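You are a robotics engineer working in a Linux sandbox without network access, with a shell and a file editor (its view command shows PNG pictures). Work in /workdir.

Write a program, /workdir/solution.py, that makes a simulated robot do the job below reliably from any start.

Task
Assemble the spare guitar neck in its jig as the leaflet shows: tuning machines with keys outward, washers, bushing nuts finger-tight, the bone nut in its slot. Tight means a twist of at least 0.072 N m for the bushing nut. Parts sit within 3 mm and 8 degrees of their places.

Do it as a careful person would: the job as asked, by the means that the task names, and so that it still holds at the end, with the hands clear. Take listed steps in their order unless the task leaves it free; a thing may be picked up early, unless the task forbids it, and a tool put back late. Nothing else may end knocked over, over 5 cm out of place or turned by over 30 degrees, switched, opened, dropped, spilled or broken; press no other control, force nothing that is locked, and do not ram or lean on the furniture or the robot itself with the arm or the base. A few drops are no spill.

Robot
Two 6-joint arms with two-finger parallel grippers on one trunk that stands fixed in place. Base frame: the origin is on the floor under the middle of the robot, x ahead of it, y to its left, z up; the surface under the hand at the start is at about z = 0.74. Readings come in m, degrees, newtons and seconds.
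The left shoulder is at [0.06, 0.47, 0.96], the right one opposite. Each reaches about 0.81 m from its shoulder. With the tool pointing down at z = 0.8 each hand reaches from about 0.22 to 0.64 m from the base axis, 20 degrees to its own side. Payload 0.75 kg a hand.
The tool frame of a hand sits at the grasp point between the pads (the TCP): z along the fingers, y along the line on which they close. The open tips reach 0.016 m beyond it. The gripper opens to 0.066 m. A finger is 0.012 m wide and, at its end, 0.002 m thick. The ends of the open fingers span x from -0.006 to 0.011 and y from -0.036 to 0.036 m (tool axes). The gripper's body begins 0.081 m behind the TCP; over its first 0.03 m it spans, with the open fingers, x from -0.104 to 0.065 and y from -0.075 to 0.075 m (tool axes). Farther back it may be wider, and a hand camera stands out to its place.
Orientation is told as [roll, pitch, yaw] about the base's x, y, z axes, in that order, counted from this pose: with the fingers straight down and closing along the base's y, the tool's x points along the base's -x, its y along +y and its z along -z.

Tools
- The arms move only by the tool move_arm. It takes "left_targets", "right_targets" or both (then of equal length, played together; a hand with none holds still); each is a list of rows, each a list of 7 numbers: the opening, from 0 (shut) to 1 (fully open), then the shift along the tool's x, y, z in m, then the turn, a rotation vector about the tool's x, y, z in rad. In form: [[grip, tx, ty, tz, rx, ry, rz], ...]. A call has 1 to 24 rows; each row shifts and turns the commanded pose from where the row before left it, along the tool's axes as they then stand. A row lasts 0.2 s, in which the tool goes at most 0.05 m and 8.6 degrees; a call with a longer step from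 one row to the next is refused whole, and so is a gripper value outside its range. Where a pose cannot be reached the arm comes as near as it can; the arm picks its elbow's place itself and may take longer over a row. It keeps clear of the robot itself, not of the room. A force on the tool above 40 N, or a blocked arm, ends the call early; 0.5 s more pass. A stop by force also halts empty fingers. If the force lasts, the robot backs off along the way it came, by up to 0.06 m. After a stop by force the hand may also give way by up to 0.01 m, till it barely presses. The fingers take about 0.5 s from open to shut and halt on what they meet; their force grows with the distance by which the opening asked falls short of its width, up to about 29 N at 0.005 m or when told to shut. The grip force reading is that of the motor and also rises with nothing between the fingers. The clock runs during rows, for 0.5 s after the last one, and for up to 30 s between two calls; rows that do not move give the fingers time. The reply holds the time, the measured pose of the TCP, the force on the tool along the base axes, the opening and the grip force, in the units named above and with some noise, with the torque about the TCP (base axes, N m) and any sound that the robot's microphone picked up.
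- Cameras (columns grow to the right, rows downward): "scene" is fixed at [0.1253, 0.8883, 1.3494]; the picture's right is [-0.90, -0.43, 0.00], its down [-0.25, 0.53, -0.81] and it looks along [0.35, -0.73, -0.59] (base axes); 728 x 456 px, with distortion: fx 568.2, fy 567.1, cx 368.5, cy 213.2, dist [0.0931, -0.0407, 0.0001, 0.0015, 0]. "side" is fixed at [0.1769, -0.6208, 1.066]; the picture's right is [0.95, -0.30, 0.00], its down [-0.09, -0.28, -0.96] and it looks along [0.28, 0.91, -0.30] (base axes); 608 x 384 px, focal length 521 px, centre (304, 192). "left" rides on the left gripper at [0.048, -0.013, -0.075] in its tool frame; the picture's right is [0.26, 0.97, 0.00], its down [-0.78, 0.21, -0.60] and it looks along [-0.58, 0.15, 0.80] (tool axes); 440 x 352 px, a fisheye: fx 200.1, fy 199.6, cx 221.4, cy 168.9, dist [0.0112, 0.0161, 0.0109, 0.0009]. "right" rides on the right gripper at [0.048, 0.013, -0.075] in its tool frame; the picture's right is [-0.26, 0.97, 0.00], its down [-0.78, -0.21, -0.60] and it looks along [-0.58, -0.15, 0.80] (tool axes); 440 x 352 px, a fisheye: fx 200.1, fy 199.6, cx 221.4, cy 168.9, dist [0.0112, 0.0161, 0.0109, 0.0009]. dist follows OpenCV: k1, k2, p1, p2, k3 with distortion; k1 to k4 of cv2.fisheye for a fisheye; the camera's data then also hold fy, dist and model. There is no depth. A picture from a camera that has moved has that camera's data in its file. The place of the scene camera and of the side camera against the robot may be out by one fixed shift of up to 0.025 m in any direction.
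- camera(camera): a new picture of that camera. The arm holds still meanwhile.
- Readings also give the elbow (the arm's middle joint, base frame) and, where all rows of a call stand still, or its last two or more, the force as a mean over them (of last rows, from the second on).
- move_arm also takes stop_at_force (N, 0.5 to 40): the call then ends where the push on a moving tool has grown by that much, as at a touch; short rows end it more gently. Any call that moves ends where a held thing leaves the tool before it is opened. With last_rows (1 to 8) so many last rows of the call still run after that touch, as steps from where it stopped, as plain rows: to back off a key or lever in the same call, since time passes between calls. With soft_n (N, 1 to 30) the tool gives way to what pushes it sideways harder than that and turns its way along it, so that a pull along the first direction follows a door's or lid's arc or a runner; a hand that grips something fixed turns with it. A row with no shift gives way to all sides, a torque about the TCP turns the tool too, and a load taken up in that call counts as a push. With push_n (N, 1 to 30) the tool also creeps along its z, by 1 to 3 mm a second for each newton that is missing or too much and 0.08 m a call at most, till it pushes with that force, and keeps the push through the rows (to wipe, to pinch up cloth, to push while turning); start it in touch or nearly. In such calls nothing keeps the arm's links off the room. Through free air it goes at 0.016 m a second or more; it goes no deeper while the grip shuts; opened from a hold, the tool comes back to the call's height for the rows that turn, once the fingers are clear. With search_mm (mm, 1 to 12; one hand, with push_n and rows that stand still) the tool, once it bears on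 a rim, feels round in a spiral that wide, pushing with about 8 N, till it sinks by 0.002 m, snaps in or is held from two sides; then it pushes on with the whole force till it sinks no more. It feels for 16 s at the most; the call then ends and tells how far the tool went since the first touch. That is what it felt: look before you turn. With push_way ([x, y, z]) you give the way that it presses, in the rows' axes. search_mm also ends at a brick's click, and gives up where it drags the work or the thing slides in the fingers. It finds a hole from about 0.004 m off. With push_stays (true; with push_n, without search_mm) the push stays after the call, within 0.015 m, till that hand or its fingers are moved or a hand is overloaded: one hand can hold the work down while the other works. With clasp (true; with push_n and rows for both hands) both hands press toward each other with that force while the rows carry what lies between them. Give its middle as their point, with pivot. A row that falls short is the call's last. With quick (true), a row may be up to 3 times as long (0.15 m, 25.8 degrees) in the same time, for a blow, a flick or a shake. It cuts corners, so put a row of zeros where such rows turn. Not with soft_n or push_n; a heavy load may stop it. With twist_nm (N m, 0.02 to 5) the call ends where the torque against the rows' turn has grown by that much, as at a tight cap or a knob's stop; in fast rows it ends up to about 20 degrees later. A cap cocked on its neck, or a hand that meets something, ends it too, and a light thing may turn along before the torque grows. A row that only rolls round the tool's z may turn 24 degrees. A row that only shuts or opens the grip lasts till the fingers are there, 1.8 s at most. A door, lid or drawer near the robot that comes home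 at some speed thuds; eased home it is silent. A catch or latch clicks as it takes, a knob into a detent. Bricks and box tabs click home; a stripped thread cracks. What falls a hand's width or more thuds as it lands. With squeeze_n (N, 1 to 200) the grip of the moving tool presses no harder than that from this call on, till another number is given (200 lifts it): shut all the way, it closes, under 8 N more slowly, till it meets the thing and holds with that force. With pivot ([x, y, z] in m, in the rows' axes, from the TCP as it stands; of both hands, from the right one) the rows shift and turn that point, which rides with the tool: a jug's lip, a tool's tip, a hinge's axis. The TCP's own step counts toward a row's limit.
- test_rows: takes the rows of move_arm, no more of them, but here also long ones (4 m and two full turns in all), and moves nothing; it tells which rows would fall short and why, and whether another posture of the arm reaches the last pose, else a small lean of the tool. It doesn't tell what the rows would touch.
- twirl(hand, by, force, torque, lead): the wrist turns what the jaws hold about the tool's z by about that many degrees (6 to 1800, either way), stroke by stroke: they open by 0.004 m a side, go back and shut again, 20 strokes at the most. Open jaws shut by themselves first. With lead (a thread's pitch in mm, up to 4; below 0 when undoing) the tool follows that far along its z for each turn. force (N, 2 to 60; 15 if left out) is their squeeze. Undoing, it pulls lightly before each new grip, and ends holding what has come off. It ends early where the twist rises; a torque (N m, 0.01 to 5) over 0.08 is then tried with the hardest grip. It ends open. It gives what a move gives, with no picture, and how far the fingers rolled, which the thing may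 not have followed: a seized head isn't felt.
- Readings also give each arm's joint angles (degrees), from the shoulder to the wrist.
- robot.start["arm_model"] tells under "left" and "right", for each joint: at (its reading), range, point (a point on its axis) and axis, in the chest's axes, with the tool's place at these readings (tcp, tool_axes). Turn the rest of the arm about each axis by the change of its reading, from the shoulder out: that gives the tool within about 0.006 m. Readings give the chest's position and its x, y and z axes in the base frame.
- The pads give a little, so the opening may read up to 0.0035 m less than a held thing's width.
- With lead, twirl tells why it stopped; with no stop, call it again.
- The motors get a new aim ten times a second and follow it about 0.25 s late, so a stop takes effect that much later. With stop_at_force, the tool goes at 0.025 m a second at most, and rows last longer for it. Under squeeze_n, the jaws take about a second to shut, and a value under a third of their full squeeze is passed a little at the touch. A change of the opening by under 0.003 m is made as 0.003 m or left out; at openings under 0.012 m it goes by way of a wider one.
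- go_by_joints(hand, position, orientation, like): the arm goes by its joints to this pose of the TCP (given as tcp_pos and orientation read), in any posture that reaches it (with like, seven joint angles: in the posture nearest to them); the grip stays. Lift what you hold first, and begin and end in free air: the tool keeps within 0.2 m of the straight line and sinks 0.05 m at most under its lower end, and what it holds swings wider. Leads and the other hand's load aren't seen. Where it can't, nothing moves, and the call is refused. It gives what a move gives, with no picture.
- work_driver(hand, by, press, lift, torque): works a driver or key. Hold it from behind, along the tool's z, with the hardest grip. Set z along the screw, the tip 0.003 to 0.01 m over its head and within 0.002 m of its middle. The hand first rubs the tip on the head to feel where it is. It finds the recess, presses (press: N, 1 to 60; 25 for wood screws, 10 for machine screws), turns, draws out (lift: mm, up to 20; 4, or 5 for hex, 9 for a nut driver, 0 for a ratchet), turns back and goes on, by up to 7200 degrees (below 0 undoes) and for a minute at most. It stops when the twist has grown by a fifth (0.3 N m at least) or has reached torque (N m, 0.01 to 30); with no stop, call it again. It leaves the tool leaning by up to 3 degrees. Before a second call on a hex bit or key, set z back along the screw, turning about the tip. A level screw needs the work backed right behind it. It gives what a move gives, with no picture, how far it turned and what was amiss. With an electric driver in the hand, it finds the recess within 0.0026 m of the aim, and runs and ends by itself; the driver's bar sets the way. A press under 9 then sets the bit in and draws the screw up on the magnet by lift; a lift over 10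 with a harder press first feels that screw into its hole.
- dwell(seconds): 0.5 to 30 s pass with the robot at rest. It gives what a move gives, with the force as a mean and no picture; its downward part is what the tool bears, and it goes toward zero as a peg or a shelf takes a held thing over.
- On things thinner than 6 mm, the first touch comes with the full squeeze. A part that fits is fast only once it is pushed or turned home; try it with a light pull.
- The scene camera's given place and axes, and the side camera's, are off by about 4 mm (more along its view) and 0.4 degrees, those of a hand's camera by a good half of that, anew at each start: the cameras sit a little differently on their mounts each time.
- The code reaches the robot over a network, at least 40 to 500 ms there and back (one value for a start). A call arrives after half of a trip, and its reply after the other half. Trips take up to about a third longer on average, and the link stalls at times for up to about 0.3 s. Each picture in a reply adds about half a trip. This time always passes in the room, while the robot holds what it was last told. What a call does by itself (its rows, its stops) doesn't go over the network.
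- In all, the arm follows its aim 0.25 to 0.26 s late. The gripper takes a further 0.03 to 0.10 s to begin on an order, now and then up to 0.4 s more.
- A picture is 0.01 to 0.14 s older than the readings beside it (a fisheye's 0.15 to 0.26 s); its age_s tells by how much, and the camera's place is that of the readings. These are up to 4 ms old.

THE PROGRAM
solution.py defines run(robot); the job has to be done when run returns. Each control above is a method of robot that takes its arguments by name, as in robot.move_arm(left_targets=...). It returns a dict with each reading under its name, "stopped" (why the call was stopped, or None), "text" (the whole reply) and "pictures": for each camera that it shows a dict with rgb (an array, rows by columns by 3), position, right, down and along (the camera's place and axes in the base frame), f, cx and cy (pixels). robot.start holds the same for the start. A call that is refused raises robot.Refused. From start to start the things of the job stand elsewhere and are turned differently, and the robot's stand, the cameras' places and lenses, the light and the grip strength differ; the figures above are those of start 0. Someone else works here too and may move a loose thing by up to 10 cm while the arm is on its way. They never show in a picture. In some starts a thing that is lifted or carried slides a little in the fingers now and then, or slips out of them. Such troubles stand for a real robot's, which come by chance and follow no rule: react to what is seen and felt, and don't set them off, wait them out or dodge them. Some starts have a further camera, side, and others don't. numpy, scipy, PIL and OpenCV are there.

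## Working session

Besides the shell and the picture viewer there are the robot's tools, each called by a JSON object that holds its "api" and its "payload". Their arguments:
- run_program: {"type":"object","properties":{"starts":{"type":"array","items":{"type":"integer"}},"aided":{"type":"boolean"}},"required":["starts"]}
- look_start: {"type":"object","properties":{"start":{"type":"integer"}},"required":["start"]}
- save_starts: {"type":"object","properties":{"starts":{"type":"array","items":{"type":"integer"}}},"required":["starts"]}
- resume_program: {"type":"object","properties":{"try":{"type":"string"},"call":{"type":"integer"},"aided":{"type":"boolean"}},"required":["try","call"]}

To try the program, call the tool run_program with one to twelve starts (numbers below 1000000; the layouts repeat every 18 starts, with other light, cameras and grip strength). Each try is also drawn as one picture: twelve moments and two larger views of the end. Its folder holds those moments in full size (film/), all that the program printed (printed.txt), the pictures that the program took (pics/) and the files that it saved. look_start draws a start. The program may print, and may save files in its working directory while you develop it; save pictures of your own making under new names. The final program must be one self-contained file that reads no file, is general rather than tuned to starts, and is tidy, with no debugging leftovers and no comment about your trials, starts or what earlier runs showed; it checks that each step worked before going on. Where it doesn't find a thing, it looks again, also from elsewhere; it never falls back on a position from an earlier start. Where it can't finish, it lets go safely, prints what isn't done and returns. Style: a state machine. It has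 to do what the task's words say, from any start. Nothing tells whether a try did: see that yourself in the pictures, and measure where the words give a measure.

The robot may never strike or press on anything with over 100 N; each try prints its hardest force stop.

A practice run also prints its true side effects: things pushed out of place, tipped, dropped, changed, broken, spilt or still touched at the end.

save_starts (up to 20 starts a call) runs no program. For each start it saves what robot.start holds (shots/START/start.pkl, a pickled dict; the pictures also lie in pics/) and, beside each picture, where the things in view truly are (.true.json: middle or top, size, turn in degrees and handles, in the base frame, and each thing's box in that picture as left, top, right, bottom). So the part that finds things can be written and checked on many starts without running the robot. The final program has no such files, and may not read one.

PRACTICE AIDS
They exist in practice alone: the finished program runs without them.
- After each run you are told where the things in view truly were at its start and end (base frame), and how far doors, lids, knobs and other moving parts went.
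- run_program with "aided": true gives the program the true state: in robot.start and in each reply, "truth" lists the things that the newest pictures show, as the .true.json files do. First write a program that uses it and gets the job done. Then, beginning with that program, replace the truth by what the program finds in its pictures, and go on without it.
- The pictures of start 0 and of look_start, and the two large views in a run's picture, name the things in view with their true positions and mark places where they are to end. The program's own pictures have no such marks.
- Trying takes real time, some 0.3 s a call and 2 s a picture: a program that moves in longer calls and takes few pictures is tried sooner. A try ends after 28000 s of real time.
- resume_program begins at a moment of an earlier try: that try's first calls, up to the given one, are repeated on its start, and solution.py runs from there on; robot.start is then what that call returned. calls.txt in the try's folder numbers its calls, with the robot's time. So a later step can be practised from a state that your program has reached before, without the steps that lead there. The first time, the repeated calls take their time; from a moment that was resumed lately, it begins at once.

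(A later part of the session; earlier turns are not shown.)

View /workdir/tmp/v.png

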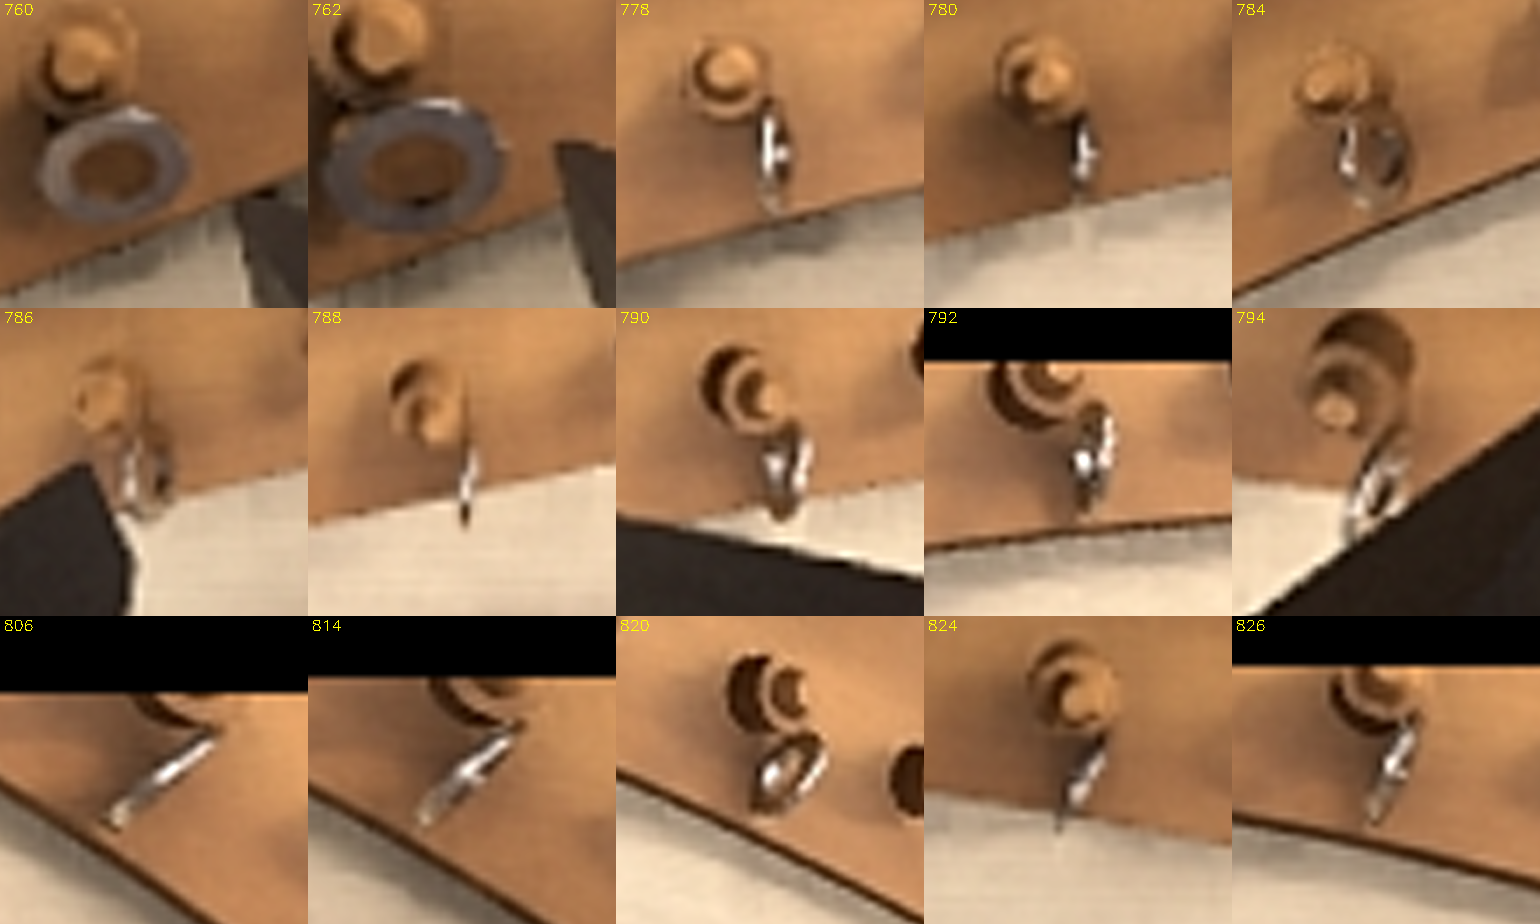

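```bash
cd /workdir && grep -n "PEG\|def make_board" -A0 src/*.py | head -20; sed -n '/^def make_board/,/^def /p' src/b_kit.py; sed -n '/^def surface/,/^def /p' src/*.py;  sed -n '/^def clearance/,/^def /p' src/*.py; sed -n '/^def hand_points/,/^def /p' src/*.py; sed -n '/^def post_rating/,/^def fit_washer/p' src/i_fasten.py; sed -n 1,40p src/i_fasten.py | head -5; sed -n '/^788 /,/^860 /p' runs/066_start378/debug.txt | cut -c1-160
```

```text
src/b_kit.py:11:BOARD_TOP, PEG_SHOULDER, PEDESTAL = 7.7, 16.0, 15.3
--
src/b_kit.py:91:def make_board():
--
src/b_kit.py:96:                 for x, radius, top in ((-20, 2.3, 16), (20, 5.5, PEG_SHOULDER), (20, 3.3, 21))]
--
src/e_parts.py:265:    ON_BOARD = [(shift(z=PEG_SHOULDER - BOARD_TOP), range(1)), (laid(turn(Y, 35), CENTRE, 5.3), range(0, 360, 30))]
--
src/e_parts.py:276:        on_peg = abs(pose[2, 3] - PEG_SHOULDER) < 2
def make_board():
    """The parts board with its brass pins, its stepped pegs and the bone nut's pedestal."""
    rows = np.arange(-75, 106, 36)
    return Body([Prism(rectangle(-40, 40, -145, 145), 0, BOARD_TOP, 'board', 'tbv')],
                [Prism(circle(radius, 8) + (x, y), BOARD_TOP, top) for y in rows
                 for x, radius, top in ((-20, 2.3, 16), (20, 5.5, PEG_SHOULDER), (20, 3.3, 21))]
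                + [Prism(rectangle(-9, 9, -118, -108), BOARD_TOP, 15)], [(0, -138.2), (0, 138.2)])


def make_neck():
def surface(points, bodies):
    """Height of the bodies' tops, or of the table, under these points."""
    heights = np.zeros(np.shape(points)[:-1])
    for body in bodies:
        local = carry(inverse(body.pose), points)
        for prism in body.solids:
            if prism.material:
                inside = (local @ prism.normals[2:].T - prism.levels[2:]).max(-1) < 0
                heights = np.maximum(heights, inside * (body.pose[2, 3] + prism.top))
    return heights


# ---------------------------------------------------------------- the arms' and hands' build

SIDES, TABLE_HEIGHT = {'left': -1, 'right': 1}, 740.0
UPPER_ARM, FOREARM, HAND_LENGTH = np.array([60.0, 0.0, 300.0]), 300.0, 199.5
JOINT_RANGE = np.radians([(-170, 170), (-100, 68), (20, 155), (-80, 80), (17, 118), (-164, 164)])
FULL_OPENING = 66.0
TIP_Z, TIP_X = 15.8, (-1.5, 8.3)
TIP, TIP_CORNERS = np.array([np.mean(TIP_X), 0.0, TIP_Z]), [(x, 0.0, TIP_Z) for x in TIP_X]
HAND_CORNERS = np.array([(-104, 0, -81), (65, 0, -81), (0, -75, -81), (0, 75, -81), (0, 0, 0)], float)
DOWN = pointing(0, 0)


def shoulder(side):
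def clearance(points, room, bodies, floor=-np.inf):
    """How much more room than they need the points have, up to 10 mm, from what of the bodies rises above a floor."""
    least, middle, margin = 10.0, points.mean(0), 10 + np.max(room)
    radius = norm(points - middle).max() + margin
    for body in bodies:
        if norm(body.pose[:3, 3] - middle) < radius + body.radius:
            local, up = carry(inverse(body.pose), points), body.pose[2]
            near = ((body.highs > local.min(0) - margin) & (body.lows < local.max(0) + margin)).all(1)
            near &= np.maximum(body.lows * up[:3], body.highs * up[:3]).sum(1) + up[3] > floor
            for prism in itertools.compress(body.solids, near):
                least = min(least, (prism.distance(local) - room).min())
    return least


def trace(bodies, eye, rays):
def hand_points(side, opening):
    """Points on the outside of the hand, in tool axes, and the room that each needs."""
    depths = np.r_[0:16:2, 16:100:5]
    points = [finger_point(sign, opening, depths, front, outer) * share
              + finger_point(sign, opening, depths, not front, outer) * (1 - share)
              for sign in (-1, 1) for outer in (True, False) for front, share in ((True, 1), (True, 0.5), (False, 1))]
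    lens = 13 * SIDES[side]
    for x, y, z in (((20, 30), (-opening / 2 - 32, opening / 2 + 32), (-60, -30)), ((-25, 25), (-75, 75), (-125, -81)),
                    ((-104, -55), (-24, 24), (-125, -81)), ((33, 65), (lens - 17, lens + 17), (-105, -70))):
        ticks = [np.linspace(low, high, int((high - low) / 9) + 2) for low, high in (x, y, z)]
        box = np.stack(np.meshgrid(*ticks), -1).reshape(-1, 3)
        points.append(box[((box == box.min(0)) | (box == box.max(0))).any(1)])
    points = np.concatenate(points)
    return points, np.clip((TIP_Z - points[:, 2]) / 12, 0, 6)


# ---------------------------------------------------------------- where the hands truly are

class Calibration:
    """Kalman filter for the errors of both arms and for the poses of the things that are tracked.

    Each arm has offsets and sag at its joints, a shifted base, a shifted camera and a small local error, which
    fades as the arm goes away from where it last took a picture.
    """

    OFFSET, SAG, BASE, MOUNT, LOCAL = (slice(6 * index, 6 * index + 6) for index in range(5))
    SPREAD = np.r_[np.radians([0.4, 0.7, 0.7, 1.2, 2.5, 3.5]), np.radians([1e-3, 0.05, 0.1, 0.5, 0.5, 0.5]),
                   6, 3, 3, np.radians([0.3, 0.3, 0.3]), 2.5, 2.5, 2.5, np.radians([0.25, 0.25, 0.25]),
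                   0.35, 0.35, 0.35, np.radians([0.09, 0.09, 0.09])]

    def __init__(self, start, bodies):
        self.bodies, self.base = bodies, shift(z=-TABLE_HEIGHT)
        self.errors = {side: np.zeros(30) for side in SIDES}
        self.rows = {'left': slice(0, 30), 'right': slice(30, 60)}
        self.last_look = {side: np.zeros(6) for side in SIDES}
        self.loads = {side: 0.0 for side in SIDES}
        self.mounts = {side: inverse(read_pose(start, side)) @ Picture(start['pictures'][side]).pose for side in SIDES}
        self.covariance = np.diag(np.r_[self.SPREAD, self.SPREAD, np.zeros(6 * len(bodies))] ** 2)

    def set_origin(self, origin):
        """Make a pose that is roughly known in the base frame the origin of the world."""
        self.base = inverse(origin)
        for axis, spread in ((0, 30), (1, 30), (2, 5), (5, np.radians(5))):
            common = np.zeros(len(self.covariance))
            for side in SIDES:
                step = spread * np.eye(6)[axis]
                common[self.rows[side]][self.BASE] = step + np.r_[np.cross(step[3:], self._root(side)[:3, 3]), 0, 0, 0]
            self.covariance += np.outer(common, common)

    def loosen(self, body, spread):
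        """Forget what was learnt of a body's pose; it is now known to this spread in mm and degrees."""
        rows = 60 + 6 * self.bodies.index(body) + np.arange(6)
        self.covariance[rows], self.covariance[:, rows] = 0, 0
        self.covariance[rows, rows] = np.r_[spread[:3], np.radians(spread[3:])] ** 2

    def shoulder(self, side):
        return self._root(side)[:3, 3] + self.errors[side][self.BASE][:3]

    def _root(self, side):
        return self.base @ shift(*shoulder(side))

    def _stand(self, side, errors):
        return nudge(self._root(side), errors[self.BASE]) @ shift(*-shoulder(side))

    def to_base(self, side):
        return inverse(self._stand(side, self.errors[side]))

    def torques(self, side, joints):
        return weight_torques(side, joints, self.loads[side])

    def _fading(self, side, joints):
        return np.exp(-norm(joints - self.last_look[side]) / 0.6)

    def tool(self, side, joints, errors=None, torques=None):
        """True pose of the tool when the joints read thus."""
        errors = self.errors[side] if errors is None else errors
        torques = self.torques(side, joints) if torques is None else torques
        true_joints = joints + errors[self.OFFSET] + errors[self.SAG] * torques
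        return nudge(self._stand(side, errors) @ forward(side, true_joints),
                     errors[self.LOCAL] * self._fading(side, joints))

    def joints(self, side, pose, exact=True):
        """What the joints read when the tool truly has this pose."""
        errors, to_base = self.errors[side], self.to_base(side)
        joints = backward(side, to_base @ pose) - errors[self.OFFSET]
        if exact:
            sag = errors[self.SAG] * self.torques(side, joints)
            local = errors[self.LOCAL] * self._fading(side, joints - sag)
            joints = backward(side, to_base @ nudge(pose, -local)) - errors[self.OFFSET] - sag
        return joints

    def mount(self, side, errors=None):
        return nudge(self.mounts[side], (self.errors[side] if errors is None else errors)[self.MOUNT])

    def camera(self, side, joints, errors=None, torques=None):
        return self.tool(side, joints, errors, torques) @ self.mount(side, errors)

    def _camera_jacobian(self, side, joints):
        torques = self.torques(side, joints)
        now = self.camera(side, joints, None, torques)
        jacobian = np.zeros((6, len(self.covariance)))
        for index, step in enumerate(np.diag(1e-3 * self.SPREAD)):
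            moved = self.camera(side, joints, self.errors[side] + step, torques)
            jacobian[:, self.rows[side].start + index] = step_between(now, moved) / step[index]
        return jacobian

    def _correct(self, change):
        for side in SIDES:
            self.errors[side] = self.errors[side] + change[self.rows[side]]

    def _sharpen(self, jacobian, information):
        across = self.covariance @ jacobian.T
        gain = np.linalg.solve(np.eye(len(jacobian)) + information @ jacobian @ across, information)
        self.covariance = self.covariance - across @ gain @ across.T
        self.covariance = (self.covariance + self.covariance.T) / 2

    def _arrive(self, side, joints):
        """Let the local error fade on the way to a new picture."""
        rows = np.arange(len(self.covariance))[self.rows[side]][self.LOCAL]
        fading = 0.97 * self._fading(side, joints)
        self.errors[side][self.LOCAL] *= fading
        self.covariance[rows] *= fading
        self.covariance[:, rows] *= fading
        self.covariance[rows, rows] += (1 - fading ** 2) * self.SPREAD[self.LOCAL] ** 2
        self.last_look[side] = joints

    def absorb_points(self, picture, points, pixels, spread):
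        """Learn from points of the world that a hand's picture shows at these pixels."""
        side, joints = picture.side, picture.joints
        self._arrive(side, joints)
        camera = self._camera_jacobian(side, joints)
        picture.pose = self.camera(side, joints)
        slopes = np.concatenate([picture.gradient(points, axis) for axis in np.eye(2)])
        levers = np.tile(points - picture.eye, (2, 1))
        jacobian = -np.c_[slopes, np.cross(levers, slopes)] @ camera
        self._sharpen(jacobian, np.eye(len(jacobian)) / spread ** 2)
        self._correct(self.covariance @ jacobian.T @ (pixels - picture.project(points)).T.ravel() / spread ** 2)
        picture.pose = self.camera(side, joints)

    def absorb_edges(self, picture, bodies):
        """Learn from the edges of these bodies in a hand's picture. Returns how many fit and were due, by body."""
        side, joints = picture.side, picture.joints
        self._arrive(side, joints)
        identity = np.eye(len(self.covariance))
        jacobian = np.concatenate([self._camera_jacobian(side, joints)]
                                  + [identity[60 + 6 * self.bodies.index(body):][:6] for body in bodies])
        covariance = jacobian @ self.covariance @ jacobian.T + 1e-12 * np.eye(len(jacobian))
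        picture.pose, starts = self.camera(side, joints), [body.pose for body in bodies]
        steps, information, fits = align(picture, bodies, covariance)
        fitting, due = np.sum(fits, 0)
        if fitting < max(25, 0.35 * due):
            for body, start in zip(bodies, starts):
                body.pose = start
            picture.pose = self.camera(side, joints)
            return {}
        gain = self.covariance @ jacobian.T @ np.linalg.inv(covariance)
        self._correct(gain @ steps)
        for _ in range(2):
            self._correct(gain[:, :6] @ step_between(self.camera(side, joints), picture.pose))
        self._sharpen(jacobian, information / 4)
        return dict(zip(bodies, fits))

    def absorb_fingers(self, side, views):
        """Learn how the camera sits against the fingers from pictures of them."""
        mount, prior = self.mount(side), np.diag(self.SPREAD[self.MOUNT] ** -2.0)
        steps = np.zeros(6)
        for reach in (12, 8, 5, 3, 2, 2):
            pose, rows, found = nudge(mount, steps), [], []
            for picture in views:
                points, ways = finger_outline(picture.opening)
                pixels = picture.project(points, pose)
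                along = picture.project(points + 0.1 * ways, pose) - pixels
                normals = along[:, ::-1] * [-1, 1] / norm(along)[:, None]
                across = np.arange(-reach - 1, reach + 1.01, 0.25)
                light = picture.read(pixels[:, None] + across[:, None] * normals[:, None]).mean(2)
                slope = (light[:, :-6] - light[:, 6:]) * (light[:, 6:] < 110)
                best = slope[:, 1:-1].argmax(1) + 1
                sharp = slope.max(1) > 30
                gradient = picture.gradient(points, normals, pose)
                rows.append(-np.c_[gradient, np.cross(points - pose[:3, 3], gradient)][sharp])
                found.append((across[3] + 0.25 * summit(slope, best))[sharp])
            rows, found, change = np.concatenate(rows), np.concatenate(found), np.zeros(6)
            for scale in np.geomspace(reach, reach / 5, 6):
                weights = 1 / (1 + ((found - rows @ change) / scale) ** 2) ** 2 / scale ** 2
                information = rows.T @ (rows * weights[:, None])
                change = np.linalg.solve(information + prior, rows.T @ (weights * found) - prior @ steps)
            steps = steps + change
        if (np.abs(found - rows @ change) < 0.5).sum() < 25 * len(views):
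            return False
        jacobian = np.eye(len(self.covariance))[self.rows[side]][self.MOUNT]
        across = self.covariance @ jacobian.T
        self._correct(across @ np.linalg.solve(jacobian @ across, steps))
        self._sharpen(jacobian, information / (2 * len(views)))
        return True


def read_pose(reply, side):
def post_rating(bench, posts, most_tilt):
    """Rates a grasp of a ring by how far the ring would have to tilt, and the tool to lean, at a post."""
    leans = {(arm, post): leans_at_post(bench, arm, post) for arm in bench.arms for post in posts}

    def rate(post, arm, grasp):
        lean = np.clip(lean_of(grasp), *leans[arm, post])
        return 6 - 6 * ((lean - lean_of(grasp)) / most_tilt) ** 2 - (lean / 20) ** 2 - max(lean_of(grasp) - 28, 0) / 8

    return rate


def over_post(bench, arm, post):
    """Bring a held ring down till a post's top stands in it, aiming round about if it lands on that top."""
    top = bench.on_headstock(post, POST_HEIGHT, arm.bearing(post))
    (least, most), is_nut = leans_at_post(bench, arm, post), isinstance(arm.load, Nut)

    def tool(x, y, z):
        lean = np.clip(lean_of(inverse(arm.held)), least - 2 * is_nut, most + 4)
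        return top @ shift(x, y, z) @ pointing(0, lean) @ shift(*-arm.held[:3, 3])

    convey(bench, arm, arm.standoff(tool(0, 0, -6), point=arm.held[:3, 3]))
    for x, y in AIMS[:8] if is_nut else AIMS:
        check_hand(bench, arm)
        entered = tool(x, y, -6)
        if arm.stretch(entered) > LONGEST_REACH + 4 or is_nut and tilt_of(entered @ arm.held) > 4:
            break
        arm.approach(entered, arm.held[:3, 3])
        debug('hover', (inverse(top) @ arm.load_pose)[:3, 3])
< truncated lines 285-348 >
... 0.7] 14.3
964 in hand [-0.6 -0.1 -0.3 -0.   0.  -0. ] 93 101
966 in hand [ 0.4 -0.1  0.2 -0.   0.  -0. ] 122 123
968 hover [-1.1  0.5  1.4]
970 over (-0.8, 0.6) [-0.9 -0.6 -5.5]
974 washer (-23.0, -40.0) [-0.9 -0.1 -0.2] 124
974 == state (7, 'washers', 0) t=1646
974 fetch bushing nut [-152.8  465.3    0. ] 0 (23.0, 40.0) left 24 None
977 sight bushing nut [-0.1 -0.2  0.   0.  -0.  -1. ] 1.3
977 rivals [(125, 0), (103, 180), (85, 90)]
979 sight bushing nut [-0.1 -0.1  0.   0.  -0.  -1.2] 1.34
989 landed [-0.1 -0.6 -0.1]
990 picked [ 0.8 -0.3 -0.3] 10.5
992 in hand [ 0.2  0.2  0.3 -0.   0.  -0. ] 137 138
995 in hand [ 0.1 -0.2  0.1  0.  -0.  -0. ] 150 152
997 hover [-0.2  0.1  1.1]
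999 over (-0.8, 0.6) [ 0.3  0.1 -5.2]
1000 sunk [ 0.2 -0.  -0.9]
1001 swing 9 -0.9
1006 tighten (23.0, 40.0) left 22
1014 stroke 1 10.5 9 False [0. 0. 0.]
1016 stroke 2 10.1 9 False [-0.2 -0.4  0.4]
1018 stroke 3 10.1 9 False [-0.3 -0.5  0.7]
1020 stroke 4 10.1 9 False [-0.1 -0.5  0.9]
1022 stroke 5 10.1 9 False [-0.1 -0.6  0.8]
1024 stroke 6 10.1 9 False [-0.3 -0.5  0.9]
1027 stroke 7 10.1 9 False [-0.2 -0.4  0.9]
1029 stroke 8 10.1 9 False [0.1 0.1 0.8]
1031 stroke 9 10.1 9 False [ 0.4 -0.1  1.1]
1033 stroke 10 10.1 9 False [ 0.8 -0.5  1.2]
1035 stroke 11 10.1 9 False [ 0.3 -0.5  1.1]
1037 stroke 12 10.1 9 False [ 0.2 -0.7  1. ]
1040 stroke 13 10.1 9 False [ 0.3 -0.6  1. ]
1042 stroke 14 10.1 9 False [ 0.2 -0.4  0.8]
1044 stroke 15 10.1 9 False [-0.2 -0.4  0.6]
1046 stroke 16 10.1 9 False [-0.2 -0.1  0.8]
1048 stroke 17 10.1 9 False [-0.3 -0.2  0.7]
1050 stroke 18 10.1 9 False [-0.1  0.   0.9]
1053 stroke 19 10.1 9 False [ 0.1 -0.3  1.2]
1055 stroke 20 10.1 9 False [-0.3 -0.5  1.2]
1057 stroke 21 10.1 9 False [-0.3 -0.7  1.3]
1059 stroke 22 10.1 9 False [ 0.1 -0.5  1.2]
1061 stroke 23 10.1 9 False [-0.1 -0.6  1.3]
1063 stroke 24 10.1 9 False [-0.3 -0.6  0.8]
1066 stroke 25 10.1 9 False [-0.1 -0.5  0.8]
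1068 stroke 26 10.1 9 False [-0.2 -0.6  1.1]
1070 stroke 27 10.1 9 False [-0.5 -0.5  0.9]
1072 stroke 28 10.1 9 False [-0.3 -0.5  1.1]
1074 stroke 29 10.1 9 False [-0.1 -0.6  1.2]
1076 stroke 30 10.1 9 False [-0.4 -0.6  1.2]
1079 stroke 31 10.1 9 False [-0.3 -0.7  1.3]
1081 stroke 32 10.1 9 False [ 0.  -0.3  1.5]
1083 stroke 33 10.1 9 False [-0.1 -0.5  1.4]
1085 stroke 34 10.1 9 False [-0.4 -0.7  0.9]
1095 stroke 35 10.1 9 False [-0.1 -0.8  0.7]
1105 stroke 36 10.1 9 False [-0.3 -0.7  0.8]
1114 stroke 37 10.9 7 True [-0.4 -0.6  0.7]
1124 stroke 38 4.6 9 False [-0.5 -0.7  0.9]
1134 stroke 39 4.6 9 False [-0.1 -0.4  1. ]
1144 stroke 40 4.6 9 False [-0.  -0.9  1.3]
1152 stroke 41 10.9 7 True [-0.  -0.6  1.1]
1160 stroke 42 10.9 7 True [-0.2 -0.5  0.9]
1162 == state (6, 'nuts', 0) t=2066
1162 fetch bushing nut [-65.8 162.8   0. ] 0 (23.0, 0.0) left 32 None
1165 sight bushing nut [ 0.  -0.1 -0.  -0.   0.   0.1] 1.61
1165 rivals [(158, 0), (93, 180), (83, 90)]
1167 sight bushing nut [-0.   0.  -0.   0.  -0.  -5.1] 1.51
1179 landed [-0.   0.5 -0.5]
1180 picked [ 0.6 -0.1 -0.4] 10.1
1182 in hand [-0.1 -0.2 -0.1  0.   0.   0. ] 136 139
1185 in hand [-0. -0. -0.  0.  0.  0.] 164 167
1187 hover [0.1 1.4 2.1]
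1189 over (-0.8, 0.6) [-0.2  0.3 -4.2]
1190 sunk [ 0.4 -0.2 -0.9]
1191 swing 9 -0.5
1197 tighten (23.0, 0.0) right 20
1205 stroke 1 10.1 9 False [0. 0. 0.]
1207 stroke 2 10.1 9 False [-0.1  0.1  0.2]
1209 stroke 3 10.1 9 False [0.3 0.1 0.2]
1211 stroke 4 10.1 9 False [ 0.5 -0.4  0.1]
1213 stroke 5 10.1 9 False [ 0.5 -0.4 -0.3]
1215 stroke 6 10.1 9 False [ 0.2 -0.1 -0.2]
1218 stroke 7 10.1 9 False [ 0.5  0.1 -0.2]
1220 stroke 8 10.1 9 False [ 0.3  0.1 -0.1]
1222 stroke 9 10.1 9 False [ 0.1 -0.1 -0.2]
1224 stroke 10 10.1 9 False [-0.  -0.4 -0.3]
1226 stroke 11 10.1 9 False [ 0.1 -0.4 -0.7]
1228 stroke 12 10.1 9 False [ 0.4 -0.7 -0.6]
1231 stroke 13 10.1 9 False [ 0.6 -0.9 -0.9]
1233 stroke 14 10.1 9 False [ 0.2 -0.9 -0.8]
1235 stroke 15 10.1 9 False [-0.2 -0.6 -0.7]
1237 stroke 16 10.1 9 False [-0.2 -0.9 -0.4]
1239 stroke 17 10.1 9 False [ 0.3 -0.7 -0.1]
1241 stroke 18 10.1 9 False [ 0.6 -0.4  0.2]
1244 stroke 19 10.1 9 False [ 0.9 -0.1  0. ]
1246 stroke 20 10.1 9 False [ 0.5 -0.2  0.1]
1248 stroke 21 10.1 9 False [ 0.2 -0.3 -0.2]
1250 stroke 22 10.1 9 False [ 0.  -0.4 -0.3]
1252 stroke 23 10.1 9 False [ 0.  -0.5 -0.1]
1254 stroke 24 10.1 9 False [ 0.2 -0.6 -0.1]
1257 stroke 25 10.1 9 False [ 0.6 -0.7 -0.5]
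1259 stroke 26 10.1 9 False [ 0.6 -0.9 -0.9]
1261 stroke 27 10.1 9 False [ 0.2 -0.7 -1.1]
1263 stroke 28 10.1 9 False [ 0.1 -0.7 -0.8]
1265 stroke 29 10.1 9 False [ 0.2 -0.3 -0.5]
1267 stroke 30 10.1 9 False [ 0.5 -0.3 -0.1]
1270 stroke 31 10.1 9 False [ 0.6 -0.4 -0.3]
1272 stroke 32 10.1 9 False [ 0.4 -0.6 -0.5]
1274 stroke 33 10.1 9 False [ 0.3 -0.5 -0.2]
1276 stroke 34 10.1 9 False [ 0.4 -0.3 -0.2]
1286 stroke 35 10.1 9 False [ 0.1 -0.4 -0.2]
1296 stroke 36 10.5 9 False [ 0.5 -0.5 -0.3]
1302 stroke 37 10.9 4 True [ 0.9 -0.  -0.1]
1307 stroke 38 10.9 4 True [ 0.5 -0.3 -0.4]
1309 == state (5, 'nuts', 0) t=2420
1309 fetch bushing nut [-163.1   59.2    7.7] 0 (23.0, -40.0) right 12 None
1311 sight bushing nut [ 0.4  0.4  0.  -0.   0.  -2.6] 1.9
1311 rivals [(184, 0), (129, 180), (99, 90)]
1313 sight bushing nut [ 0.2  0.2 -0.  -0.  -0.   1.3] 1.76
1323 landed [-0.5 -0.1  0.1]
1324 picked [-0.1 -0.6  0.2] 10.5
1326 in hand [ 0.3  0.1  0.2 -0.   0.  -0. ] 135 139
1328 in hand [-0.1  0.  -0.   0.  -0.   0. ] 147 147
1330 hover [-1.3  0.6  1.2]
1332 over (-0.8, 0.6) [ 0.2 -0.4 -3.4]
1335 in hand [-0.1  0.1 -0.1  0.   0.  -0. ] 145 145
1337 hover [-1.3  1.4  1.1]
1339 over (-0.8, 1.3) [ 0.4  0.2 -5.2]
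1340 sunk [ 0.1 -0.2 -1.7]
1341 swing 9 -2.0
1346 tighten (23.0, -40.0) right 12
1352 stroke 1 10.9 9 False [0. 0. 0.]
1354 stroke 2 10.1 9 False [-0.2  0.3 -0. ]
1356 stroke 3 10.1 9 False [-0.2  0.5 -0. ]
1358 stroke 4 10.1 9 False [-0.5  0.4  0.2]
1360 stroke 5 10.1 9 False [-0.7  0.4  0.4]
1362 stroke 6 10.1 9 False [-0.9  0.4  0.3]
1365 stroke 7 10.1 9 False [-1.1  0.4  0.7]
1367 stroke 8 10.1 9 False [-1.1  0.5  0.3]
1369 stroke 9 10.1 9 False [-1.5  0.5  0.5]
1371 stroke 10 10.1 9 False [-0.9  0.7  0.3]
1373 stroke 11 10.1 9 False [-1.1  0.9  0.6]
1375 stroke 12 10.1 9 False [-1.4  0.4  0.8]
1378 stroke 13 10.1 9 False [-1.2  0.2  0.6]
1380 stroke 14 10.1 9 False [-0.9  0.2 -0. ]
1382 stroke 15 10.5 9 False [-0.8  0.3 -0.2]
1384 stroke 16 10.1 9 False [-0.9  0.3 -0.1]
1386 stroke 17 10.1 9 False [-0.8  0.4  0.1]
1388 stroke 18 10.1 9 False [-1.   0.5  0.4]
1391 stroke 19 10.1 9 False [-1.1  0.6  0.5]
1393 stroke 20 10.1 9 False [-1.4  0.8 -0.1]
1395 stroke 21 10.1 9 False [-1.1  1.   0.2]
1397 stroke 22 10.1 9 False [-1.2  0.6  0.3]
1399 stroke 23 10.1 9 False [-1.1  0.2  0.4]
1401 stroke 24 10.1 9 False [-1.   0.2  0.3]
1404 stroke 25 10.1 9 False [-1.1  0.3  0.3]
1406 stroke 26 10.1 9 False [-1.2  0.4 -0.3]
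1408 stroke 27 10.1 9 False [-1.2  0.4 -0.2]
1410 stroke 28 10.1 9 False [-1.1  0.6 -0.3]
1412 stroke 29 10.1 9 False [-1.   0.4  0.1]
1414 stroke 30 10.1 9 False [-0.8  0.5  0.4]
1417 stroke 31 10.1 9 False [-0.8  0.2  0.3]
1419 stroke 32 10.1 9 False [-0.5  0.2  0.1]
1421 stroke 33 10.1 9 False [-0.1  0.6  0.2]
1423 stroke 34 10.1 9 False [-0.6  0.2  0.1]
1433 stroke 35 10.1 9 False [-0.5  0.1  0.3]
1443 stroke 36 4.6 9 False [-0.7  0.2  0.9]
1454 stroke 37 10.1 9 False [-0.9 -0.4  1.1]
1463 stroke 38 10.9 8 True [-0.7  0.3  0.6]
1472 stroke 39 10.9 8 True [-0.7  0.   0.3]
1474 == state (4, 'nuts', 0) t=2794
1474 fetch bushing nut [-66.4 115.6   0. ] 0 (-23.0, 40.0) left 12 None
1478 sight bushing nut [-0.5  0.3 -0.   0.   0.  -0.9] 1.29
1478 rivals [(127, 0), (108, 180), (91, 90)]
1480 sight bushing nut [-0.3  0.1 -0.  -0.   0.   4.3] 1.34
1486 landed [-0.4 -0.1 -0.4]
1487 picked [-0.4  1.1 -0.6] 10.1
1489 in hand [ 0.5 -0.2  0.4 -0.  -0.   0. ] 120 122
1491 in hand [-0.1 -0.  -0.1 -0.   0.   0. ] 137 137
1493 hover [-0.9  0.8  1. ]
1495 over (-0.8, 0.6) [-0.6  0.2 -4.8]
1496 sunk [ 0.7 -0.2 -0.6]
1497 swing 9 -0.9
1502 tighten (-23.0, 40.0) left 12
1508 stroke 1 11.2 9 False [0. 0. 0.]
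1510 stroke 2 10.1 9 False [-0.2  0.4 -0.4]
1512 stroke 3 10.1 9 False [-0.2  0.6 -0.6]
1514 stroke 4 10.1 9 False [-0.4  0.4 -0.8]
1516 stroke 5 10.1 9 False [-0.5  0.6 -0.8]
1518 stroke 6 10.1 9 False [-0.7  0.7 -1.1]
1521 stroke 7 10.1 9 False [-0.8  0.7 -1.1]
1523 stroke 8 10.1 9 False [-0.6  0.7 -0.9]
1525 stroke 9 10.1 9 False [-0.4  0.9 -1. ]
1527 stroke 10 10.1 9 False [-0.   0.6 -0.5]
1529 stroke 11 10.1 9 False [ 0.2  0.7 -0.5]
1531 stroke 12 10.1 9 False [-0.1  0.7 -0.6]
1534 stroke 13 10.1 9 False [-0.4  0.6 -0.8]
1536 stroke 14 10.1 9 False [ 0.3  0.8 -0.9]
1538 stroke 15 10.1 9 False [ 0.2  0.7 -0.9]
1540 stroke 16 10.1 9 False [ 0.1  0.6 -0.9]
1542 stroke 17 10.1 9 False [-0.3  0.8 -1.1]
1544 stroke 18 10.1 9 False [-0.3  0.8 -1.9]
1547 stroke 19 10.1 9 False [-0.4  0.8 -1.7]
1549 stroke 20 10.1 9 False [-0.2  0.7 -1.2]
1551 stroke 21 10.1 9 False [-0.3  0.5 -1.2]
1553 stroke 22 10.1 9 False [-0.1  0.5 -1.1]
1555 stroke 23 10.1 9 False [-0.3  0.6 -1.1]
1557 stroke 24 10.1 9 False [-0.3  0.6 -1. ]
1560 stroke 25 10.1 9 False [-0.4  0.8 -1.1]
1562 stroke 26 10.1 9 False [-0.2  0.7 -0.8]
1564 stroke 27 10.1 9 False [-0.1  0.9 -0.7]
1566 stroke 28 10.1 9 False [-0.   1.  -0.7]
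1568 stroke 29 10.1 9 False [-0.3  1.  -0.9]
1570 stroke 30 10.1 9 False [-0.2  1.1 -1. ]
1573 stroke 31 10.1 9 False [-0.4  0.8 -1.1]
1575 stroke 32 10.1 9 False [-0.4  0.5 -1. ]
1577 stroke 33 10.1 9 False [-0.4  0.4 -1.1]
1579 stroke 34 10.1 9 False [-0.2  0.9 -0.8]
1589 stroke 35 10.1 9 False [-0.1  1.1 -0.8]
1599 stroke 36 10.1 9 False [-0.   0.9 -0.9]
1609 stroke 37 10.9 8 True [-0.5  0.8 -1.2]
1619 stroke 38 11.2 9 True [-0.3  1.  -1. ]
1621 == state (3, 'nuts', 0) t=3179
1621 fetch bushing nut [ 86.8 280.9  -0. ] 0 (-23.0, 0.0) left 24 None
1624 sight bushing nut [ 0.8  1.  -0.   0.   0.  -0.9] 1.87
1624 rivals [(183, 0), (111, 180), (97, 90)]
1626 sight bushing nut [-0.2  0.3 -0.   0.   0.   2.7] 1.3
1644 landed [-0.5  0.2 -0.1]
1645 picked [ 0.1  0.4 -0.6] 10.1
1647 in hand [ 0.  -0.2  0.   0.  -0.   0. ] 162 164
1650 in hand [ 0.  -0.2  0.   0.  -0.  -0. ] 147 147
1652 hover [-1.6  0.2  1.1]
1654 over (-0.8, 0.6) [-0.7 -0.2 -6.6]
1655 sunk [-0.1  0.2  0.2]
1656 swing 9 0.3
1662 tighten (-23.0, 0.0) right 10
1668 stroke 1 10.1 9 False [0. 0. 0.]
1670 stroke 2 10.1 9 False [-0.8  0.  -0.4]
1672 stroke 3 10.1 9 False [-0.6  0.4 -0.9]
1674 stroke 4 10.1 9 False [-0.8  0.5 -1.1]
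1676 stroke 5 10.1 9 False [-1.   0.6 -1.3]
1678 stroke 6 10.1 9 False [-0.8  0.7 -1.5]
1681 stroke 7 10.1 9 False [-1.2  0.7 -1. ]
1683 stroke 8 10.1 9 False [-0.9  0.3 -1.3]
1685 stroke 9 10.1 9 False [-0.9  0.2 -1.4]
1687 stroke 10 10.1 9 False [-1.   0.5 -1.6]
1689 stroke 11 10.1 9 False [-0.9  0.5 -1.3]
1691 stroke 12 10.1 9 False [-0.9  0.6 -1.5]
1694 stroke 13 10.1 9 False [-0.5  0.7 -1.7]
1696 stroke 14 10.1 9 False [-0.4  0.8 -1.4]
1698 stroke 15 10.1 9 False [-0.8  0.4 -1. ]
1700 stroke 16 10.1 9 False [-0.7  0.5 -1. ]
1702 stroke 17 10.1 9 False [-0.6  0.7 -1.3]
1704 stroke 18 10.1 9 False [-0.8  0.6 -1.5]
1707 stroke 19 10.1 9 False [-0.8  0.6 -1. ]
1709 stroke 20 10.1 9 False [-1.   0.4 -1. ]
1711 stroke 21 10.1 9 False [-1.   0.3 -1.4]
1713 stroke 22 10.1 9 False [-0.9  0.4 -1.3]
1715 stroke 23 10.1 9 False [-0.8  0.5 -1.3]
1717 stroke 24 10.1 9 False [-0.6  0.5 -1.3]
1720 stroke 25 10.1 9 False [-0.8  0.4 -1.3]
1722 stroke 26 10.1 9 False [-0.7  0.4 -1.4]
1724 stroke 27 10.1 9 False [-0.6  0.5 -1.5]
1726 stroke 28 10.1 9 False [-0.7  0.2 -1.5]
1728 stroke 29 10.1 9 False [-0.6  0.3 -1.4]
1730 stroke 30 10.1 9 False [-0.5  0.1 -1.4]
1733 stroke 31 10.1 9 False [-0.5 -0.  -0.9]
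1735 stroke 32 10.1 9 False [-0.1  0.5 -1.3]
1737 stroke 33 10.1 9 False [-0.6  0.4 -1.2]
1739 stroke 34 10.1 9 False [-0.3  0.5 -1.3]
1749 stroke 35 10.1 9 False [-0.4  0.6 -1. ]
1759 stroke 36 10.1 9 False [-0.5  0.4 -1. ]
1765 stroke 37 10.9 4 True [-0.6  0.2 -1.1]
1770 stroke 38 10.9 4 True [-0.8  0.5 -1.1]
1772 == state (2, 'nuts', 0) t=3535
1772 fetch bushing nut [-166.8 -154.4   -0. ] 0 (-23.0, -40.0) right 4 None
1774 sight bushing nut [ 0.2 -0.3  0.   0.  -0.   2.5] 1.58
1774 rivals [(150, 0), (104, 180), (98, 90)]
1776 sight bushing nut [ 0.  -0.2 -0.  -0.   0.  -2.6] 1.42
1788 landed [-0.5 -0.4 -0. ]
1789 picked [-0.1 -0.2 -0. ] 10.1
1791 in hand [0.3 0.  0.2 0.  0.  0. ] 114 115
1793 in hand [ 0.3  0.1  0.1 -0.   0.  -0. ] 82 84
1795 hover [-1.5  0.2  0.8]
1797 over (-0.8, 0.6) [-0.1 -0.6 -4.4]
1798 sunk [ 0.6  0.1 -1. ]
1799 swing 9 -1.0
1804 tighten (-23.0, -40.0) right 2
1810 stroke 1 10.1 9 False [0. 0. 0.]
1812 stroke 2 10.1 9 False [-0.3  0.  -0.6]
1814 stroke 3 10.1 9 False [-0.3  0.5 -0.3]
1816 stroke 4 10.1 9 False [-0.4  0.3 -0.5]
1818 stroke 5 10.1 9 False [-0.7  0.3 -1.5]
1820 stroke 6 10.1 9 False [-0.9  0.5 -2.2]
1823 stroke 7 10.1 9 False [-1.4  0.4 -1.4]
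1825 stroke 8 10.1 9 False [-0.8  0.5 -0.9]
1827 stroke 9 10.1 9 False [-0.7  0.5 -1.1]
1829 stroke 10 10.1 9 False [-1.2  0.4 -0.9]
1831 stroke 11 10.1 9 False [-0.9  0.3 -1. ]
1833 stroke 12 10.1 9 False [-1.   0.1 -1. ]
1836 stroke 13 10.1 9 False [-1.   0.5 -1.3]
1838 stroke 14 10.1 9 False [-1.1  0.3 -1.3]
1840 stroke 15 10.1 9 False [-1.2 -0.1 -1.2]
1842 stroke 16 10.1 9 False [-1.   0.4 -1.4]
1844 stroke 17 10.1 9 False [-1.1  0.3 -1.6]
1846 stroke 18 10.1 9 False [-1.2 -0.4 -1.4]
1849 stroke 19 10.1 9 False [-1.1 -0.3 -1.3]
1851 stroke 20 10.1 9 False [-0.8  0.1 -1.2]
1853 stroke 21 10.1 9 False [-0.4  0.3 -0.9]
1855 stroke 22 10.1 9 False [-0.2  0.5 -1.1]
1857 stroke 23 10.1 9 False [-0.5  0.9 -1.3]
1859 stroke 24 10.1 9 False [-0.9  0.5 -1.3]
1862 stroke 25 10.1 9 False [-0.7  0.5 -1.2]
1864 stroke 26 10.1 9 False [-0.9  0.5 -0.9]
1866 stroke 27 10.1 9 False [-0.3  0.7 -0.9]
1868 stroke 28 10.1 9 False [-0.7  0.5 -0.8]
1870 stroke 29 10.1 9 False [-0.8  0.8 -0.9]
1872 stroke 30 10.1 9 False [-0.5  0.5 -1. ]
1875 stroke 31 10.1 9 False [-0.7  0.1 -0.8]
1877 stroke 32 10.1 9 False [-0.7  0.  -1. ]
1879 stroke 33 10.1 9 False [-0.8 -0.1 -0.9]
1881 stroke 34 10.1 9 False [-0.5  0.1 -1. ]
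1891 stroke 35 10.1 9 False [-0.7 -0.2 -2. ]
1901 stroke 36 10.1 9 False [-0.7  0.2 -1.6]
1910 stroke 37 10.9 7 True [-0.8 -0.1 -1.3]
1918 stroke 38 10.9 7 True [-0.8 -0.2 -1.3]
1920 == state (1, 'nuts', 0) t=3894
1920 fetch bone nut [-134.3  -77.7   15.3] 0 None left 24 None
1923 sight bone nut [-0.2  0.2 -0.2 -0.  -0.  -0.8] 1.43
1925 sight bone nut [ 0.1 -0.1 -0.  -0.   0.   0.2] 1.32
1929 landed [-0.6 -0.1 -1. ]
1930 picked [-0.3  0.3 -0.7] 40.9
1932 in hand [ 0.2 -0.2  0.3 -0.   0.   0. ] 71 71
1934 in hand [ 0.1  0.1 -0.1 -0.  -0.  -0. ] 99 98
1938 bone landed [-0.1 -4.2  2.9]
1939 bone pushed [-1.3 -0.5  3. ]
1940 bone down [-1.9 -1.2 -0.9]
1941 bone centred [-1.8 -1.1 -0.9]
1942 bone centred [-1.5 -1.1 -0.7]
1943 bone centred [-1.2 -1.1 -0.7]
1944 bone centred [-0.5 -1.1 -0.8]
1951 sight bone nut [-0.3 -0.2 -0.7  2.1 -0.3 -0.1] 1.54
1951 bone [-0.7 -0.1 -0.7] 2.1 -0.1
1951 == state (0, 'finish', 0) t=3946
```

```bash
cd /workdir && f(){ awk -v a=$2 -v b=$3 '$1>=a && $1<=b' runs/$1/debug.txt | grep -v "stroke\|hover\|in hand\|rivals" | cut -c1-150; }; echo 378; f 066_start378 788 962; for s in 385 383; do echo $s; grep -n "TROUBLE\|found\|aside\|drag" runs/066_start$s/debug.txt | awk -F: '$1>32{print $2 $3}' | cut -c1-150; grep -c found runs/066_start$s/debug.txt; done
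```

```text
378
788 washer (-23.0, 0.0) [-0.1 -0.7 -0.2] 114
788 == state (9, 'washers', 0) t=1381
788 fetch washer [-154.3   -4.     7.7] 0 (-23.0, -40.0) right 0 None
790 sight washer [ 0.2  0.  -0.   0.  -0.  -0. ] 1.34
792 sight washer [ 0.  0. -0.  0. -0. -0.] 1.6
808 landed [-0.1 -0.2  0.3]
810 picked [1.1 0.1 2.5] 4.9
811 TROUBLE washers Trouble('the fingers have missed a washer')
811 == state (9, 'recover', 1) t=1406
816 == state (9, 'search', 1) t=1413
820 found washer [-154.3   -4.     7.7] 0 192
820 == state (9, 'orient', 1) t=1419
820 fetch washer [-154.3   -4.     7.7] 0 (-23.0, -40.0) right 0 None
822 sight washer [ 0.2 -0.5  0.   0.  -0.  -0. ] 1.91
824 sight washer [-0.2  0.6  0.  -0.   0.  -0. ] 1.64
834 landed [ 0.3 -0.   0.4]
836 picked [0.7 0.  2.6] 4.9
837 TROUBLE washers Trouble('the fingers have missed a washer')
837 == state (9, 'recover', 2) t=1440
842 == state (9, 'search', 2) t=1447
859 == state (9, 'orient', 2) t=1476
859 fetch washer [-142.2  100.8    7.7] 0 (23.0, 40.0) left 0 None
861 sight washer [-0.3  0.1 -0.  -0.   0.  -0. ] 0.92
863 sight washer [ 0.5  0.3 -0.   0.  -0.  -0. ] 1.33
873 landed [-0.3 -0.3 -0.1]
875 picked [0.5 1.1 0.3] 14.7
883 over (-0.8, 0.6) [-0.8 -0.  -5.2]
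887 washer (23.0, 40.0) [-0.3  0.7  0.1] 102
887 == state (8, 'washers', 0) t=1514
887 TROUBLE washers Missing('no loose washer is in sight')
946 found washer [-154.3   -3.9    7.7] 0 202
946 == state (8, 'machines', 1) t=1600
946 fetch washer [-154.3   -3.9    7.7] 0 (-23.0, -40.0) right 0 None
948 sight washer [ 0.2 -0.3 -0.  -0.   0.  -0. ] 1.55
950 sight washer [-0.2  0.2 -0.   0.   0.  -0. ] 1.62
960 landed [ 0.1 -0.3  0.1]
962 picked [-0.7  0.6  0.7] 14.3
385
223 fetch aside tuning machine [-53.8  47.   -0. ] 0 left 36 [-90. 212.] 36
1353 TROUBLE nuts Missing('no loose bushing nut is in sight')
1412 TROUBLE nuts Missing('no loose bushing nut is in sight')
1473 TROUBLE nuts Missing('no loose bushing nut is in sight')
1533 found bushing nut [-140.   192.4    5.2] 90 105
1533 fetch aside bushing nut [-140.   192.4    5.2] 90 left 4 [-128.  202.] 4
1567 fetch aside bushing nut [-128.1  202.2    5.2] 90 left -36 [-126.  213.] 48
19
383
93 fetch aside bushing nut [-66.  28.  -0.] 0 right 0 [-66.  92.] 0
117 TROUBLE machines Trouble('a tuning machine is not where it was')
127 found tuning machine [-166.3  318.9   -0. ] 0 87
1468 TROUBLE nuts Missing('no loose bushing nut is in sight')
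1527 found bushing nut [165.1 115.4   0. ] 0 97
1578 TROUBLE nuts Trouble('the fingers do not get down round a bushing nut')
1587 found bushing nut [-48.3 116.8   0. ] 0 130
21
```

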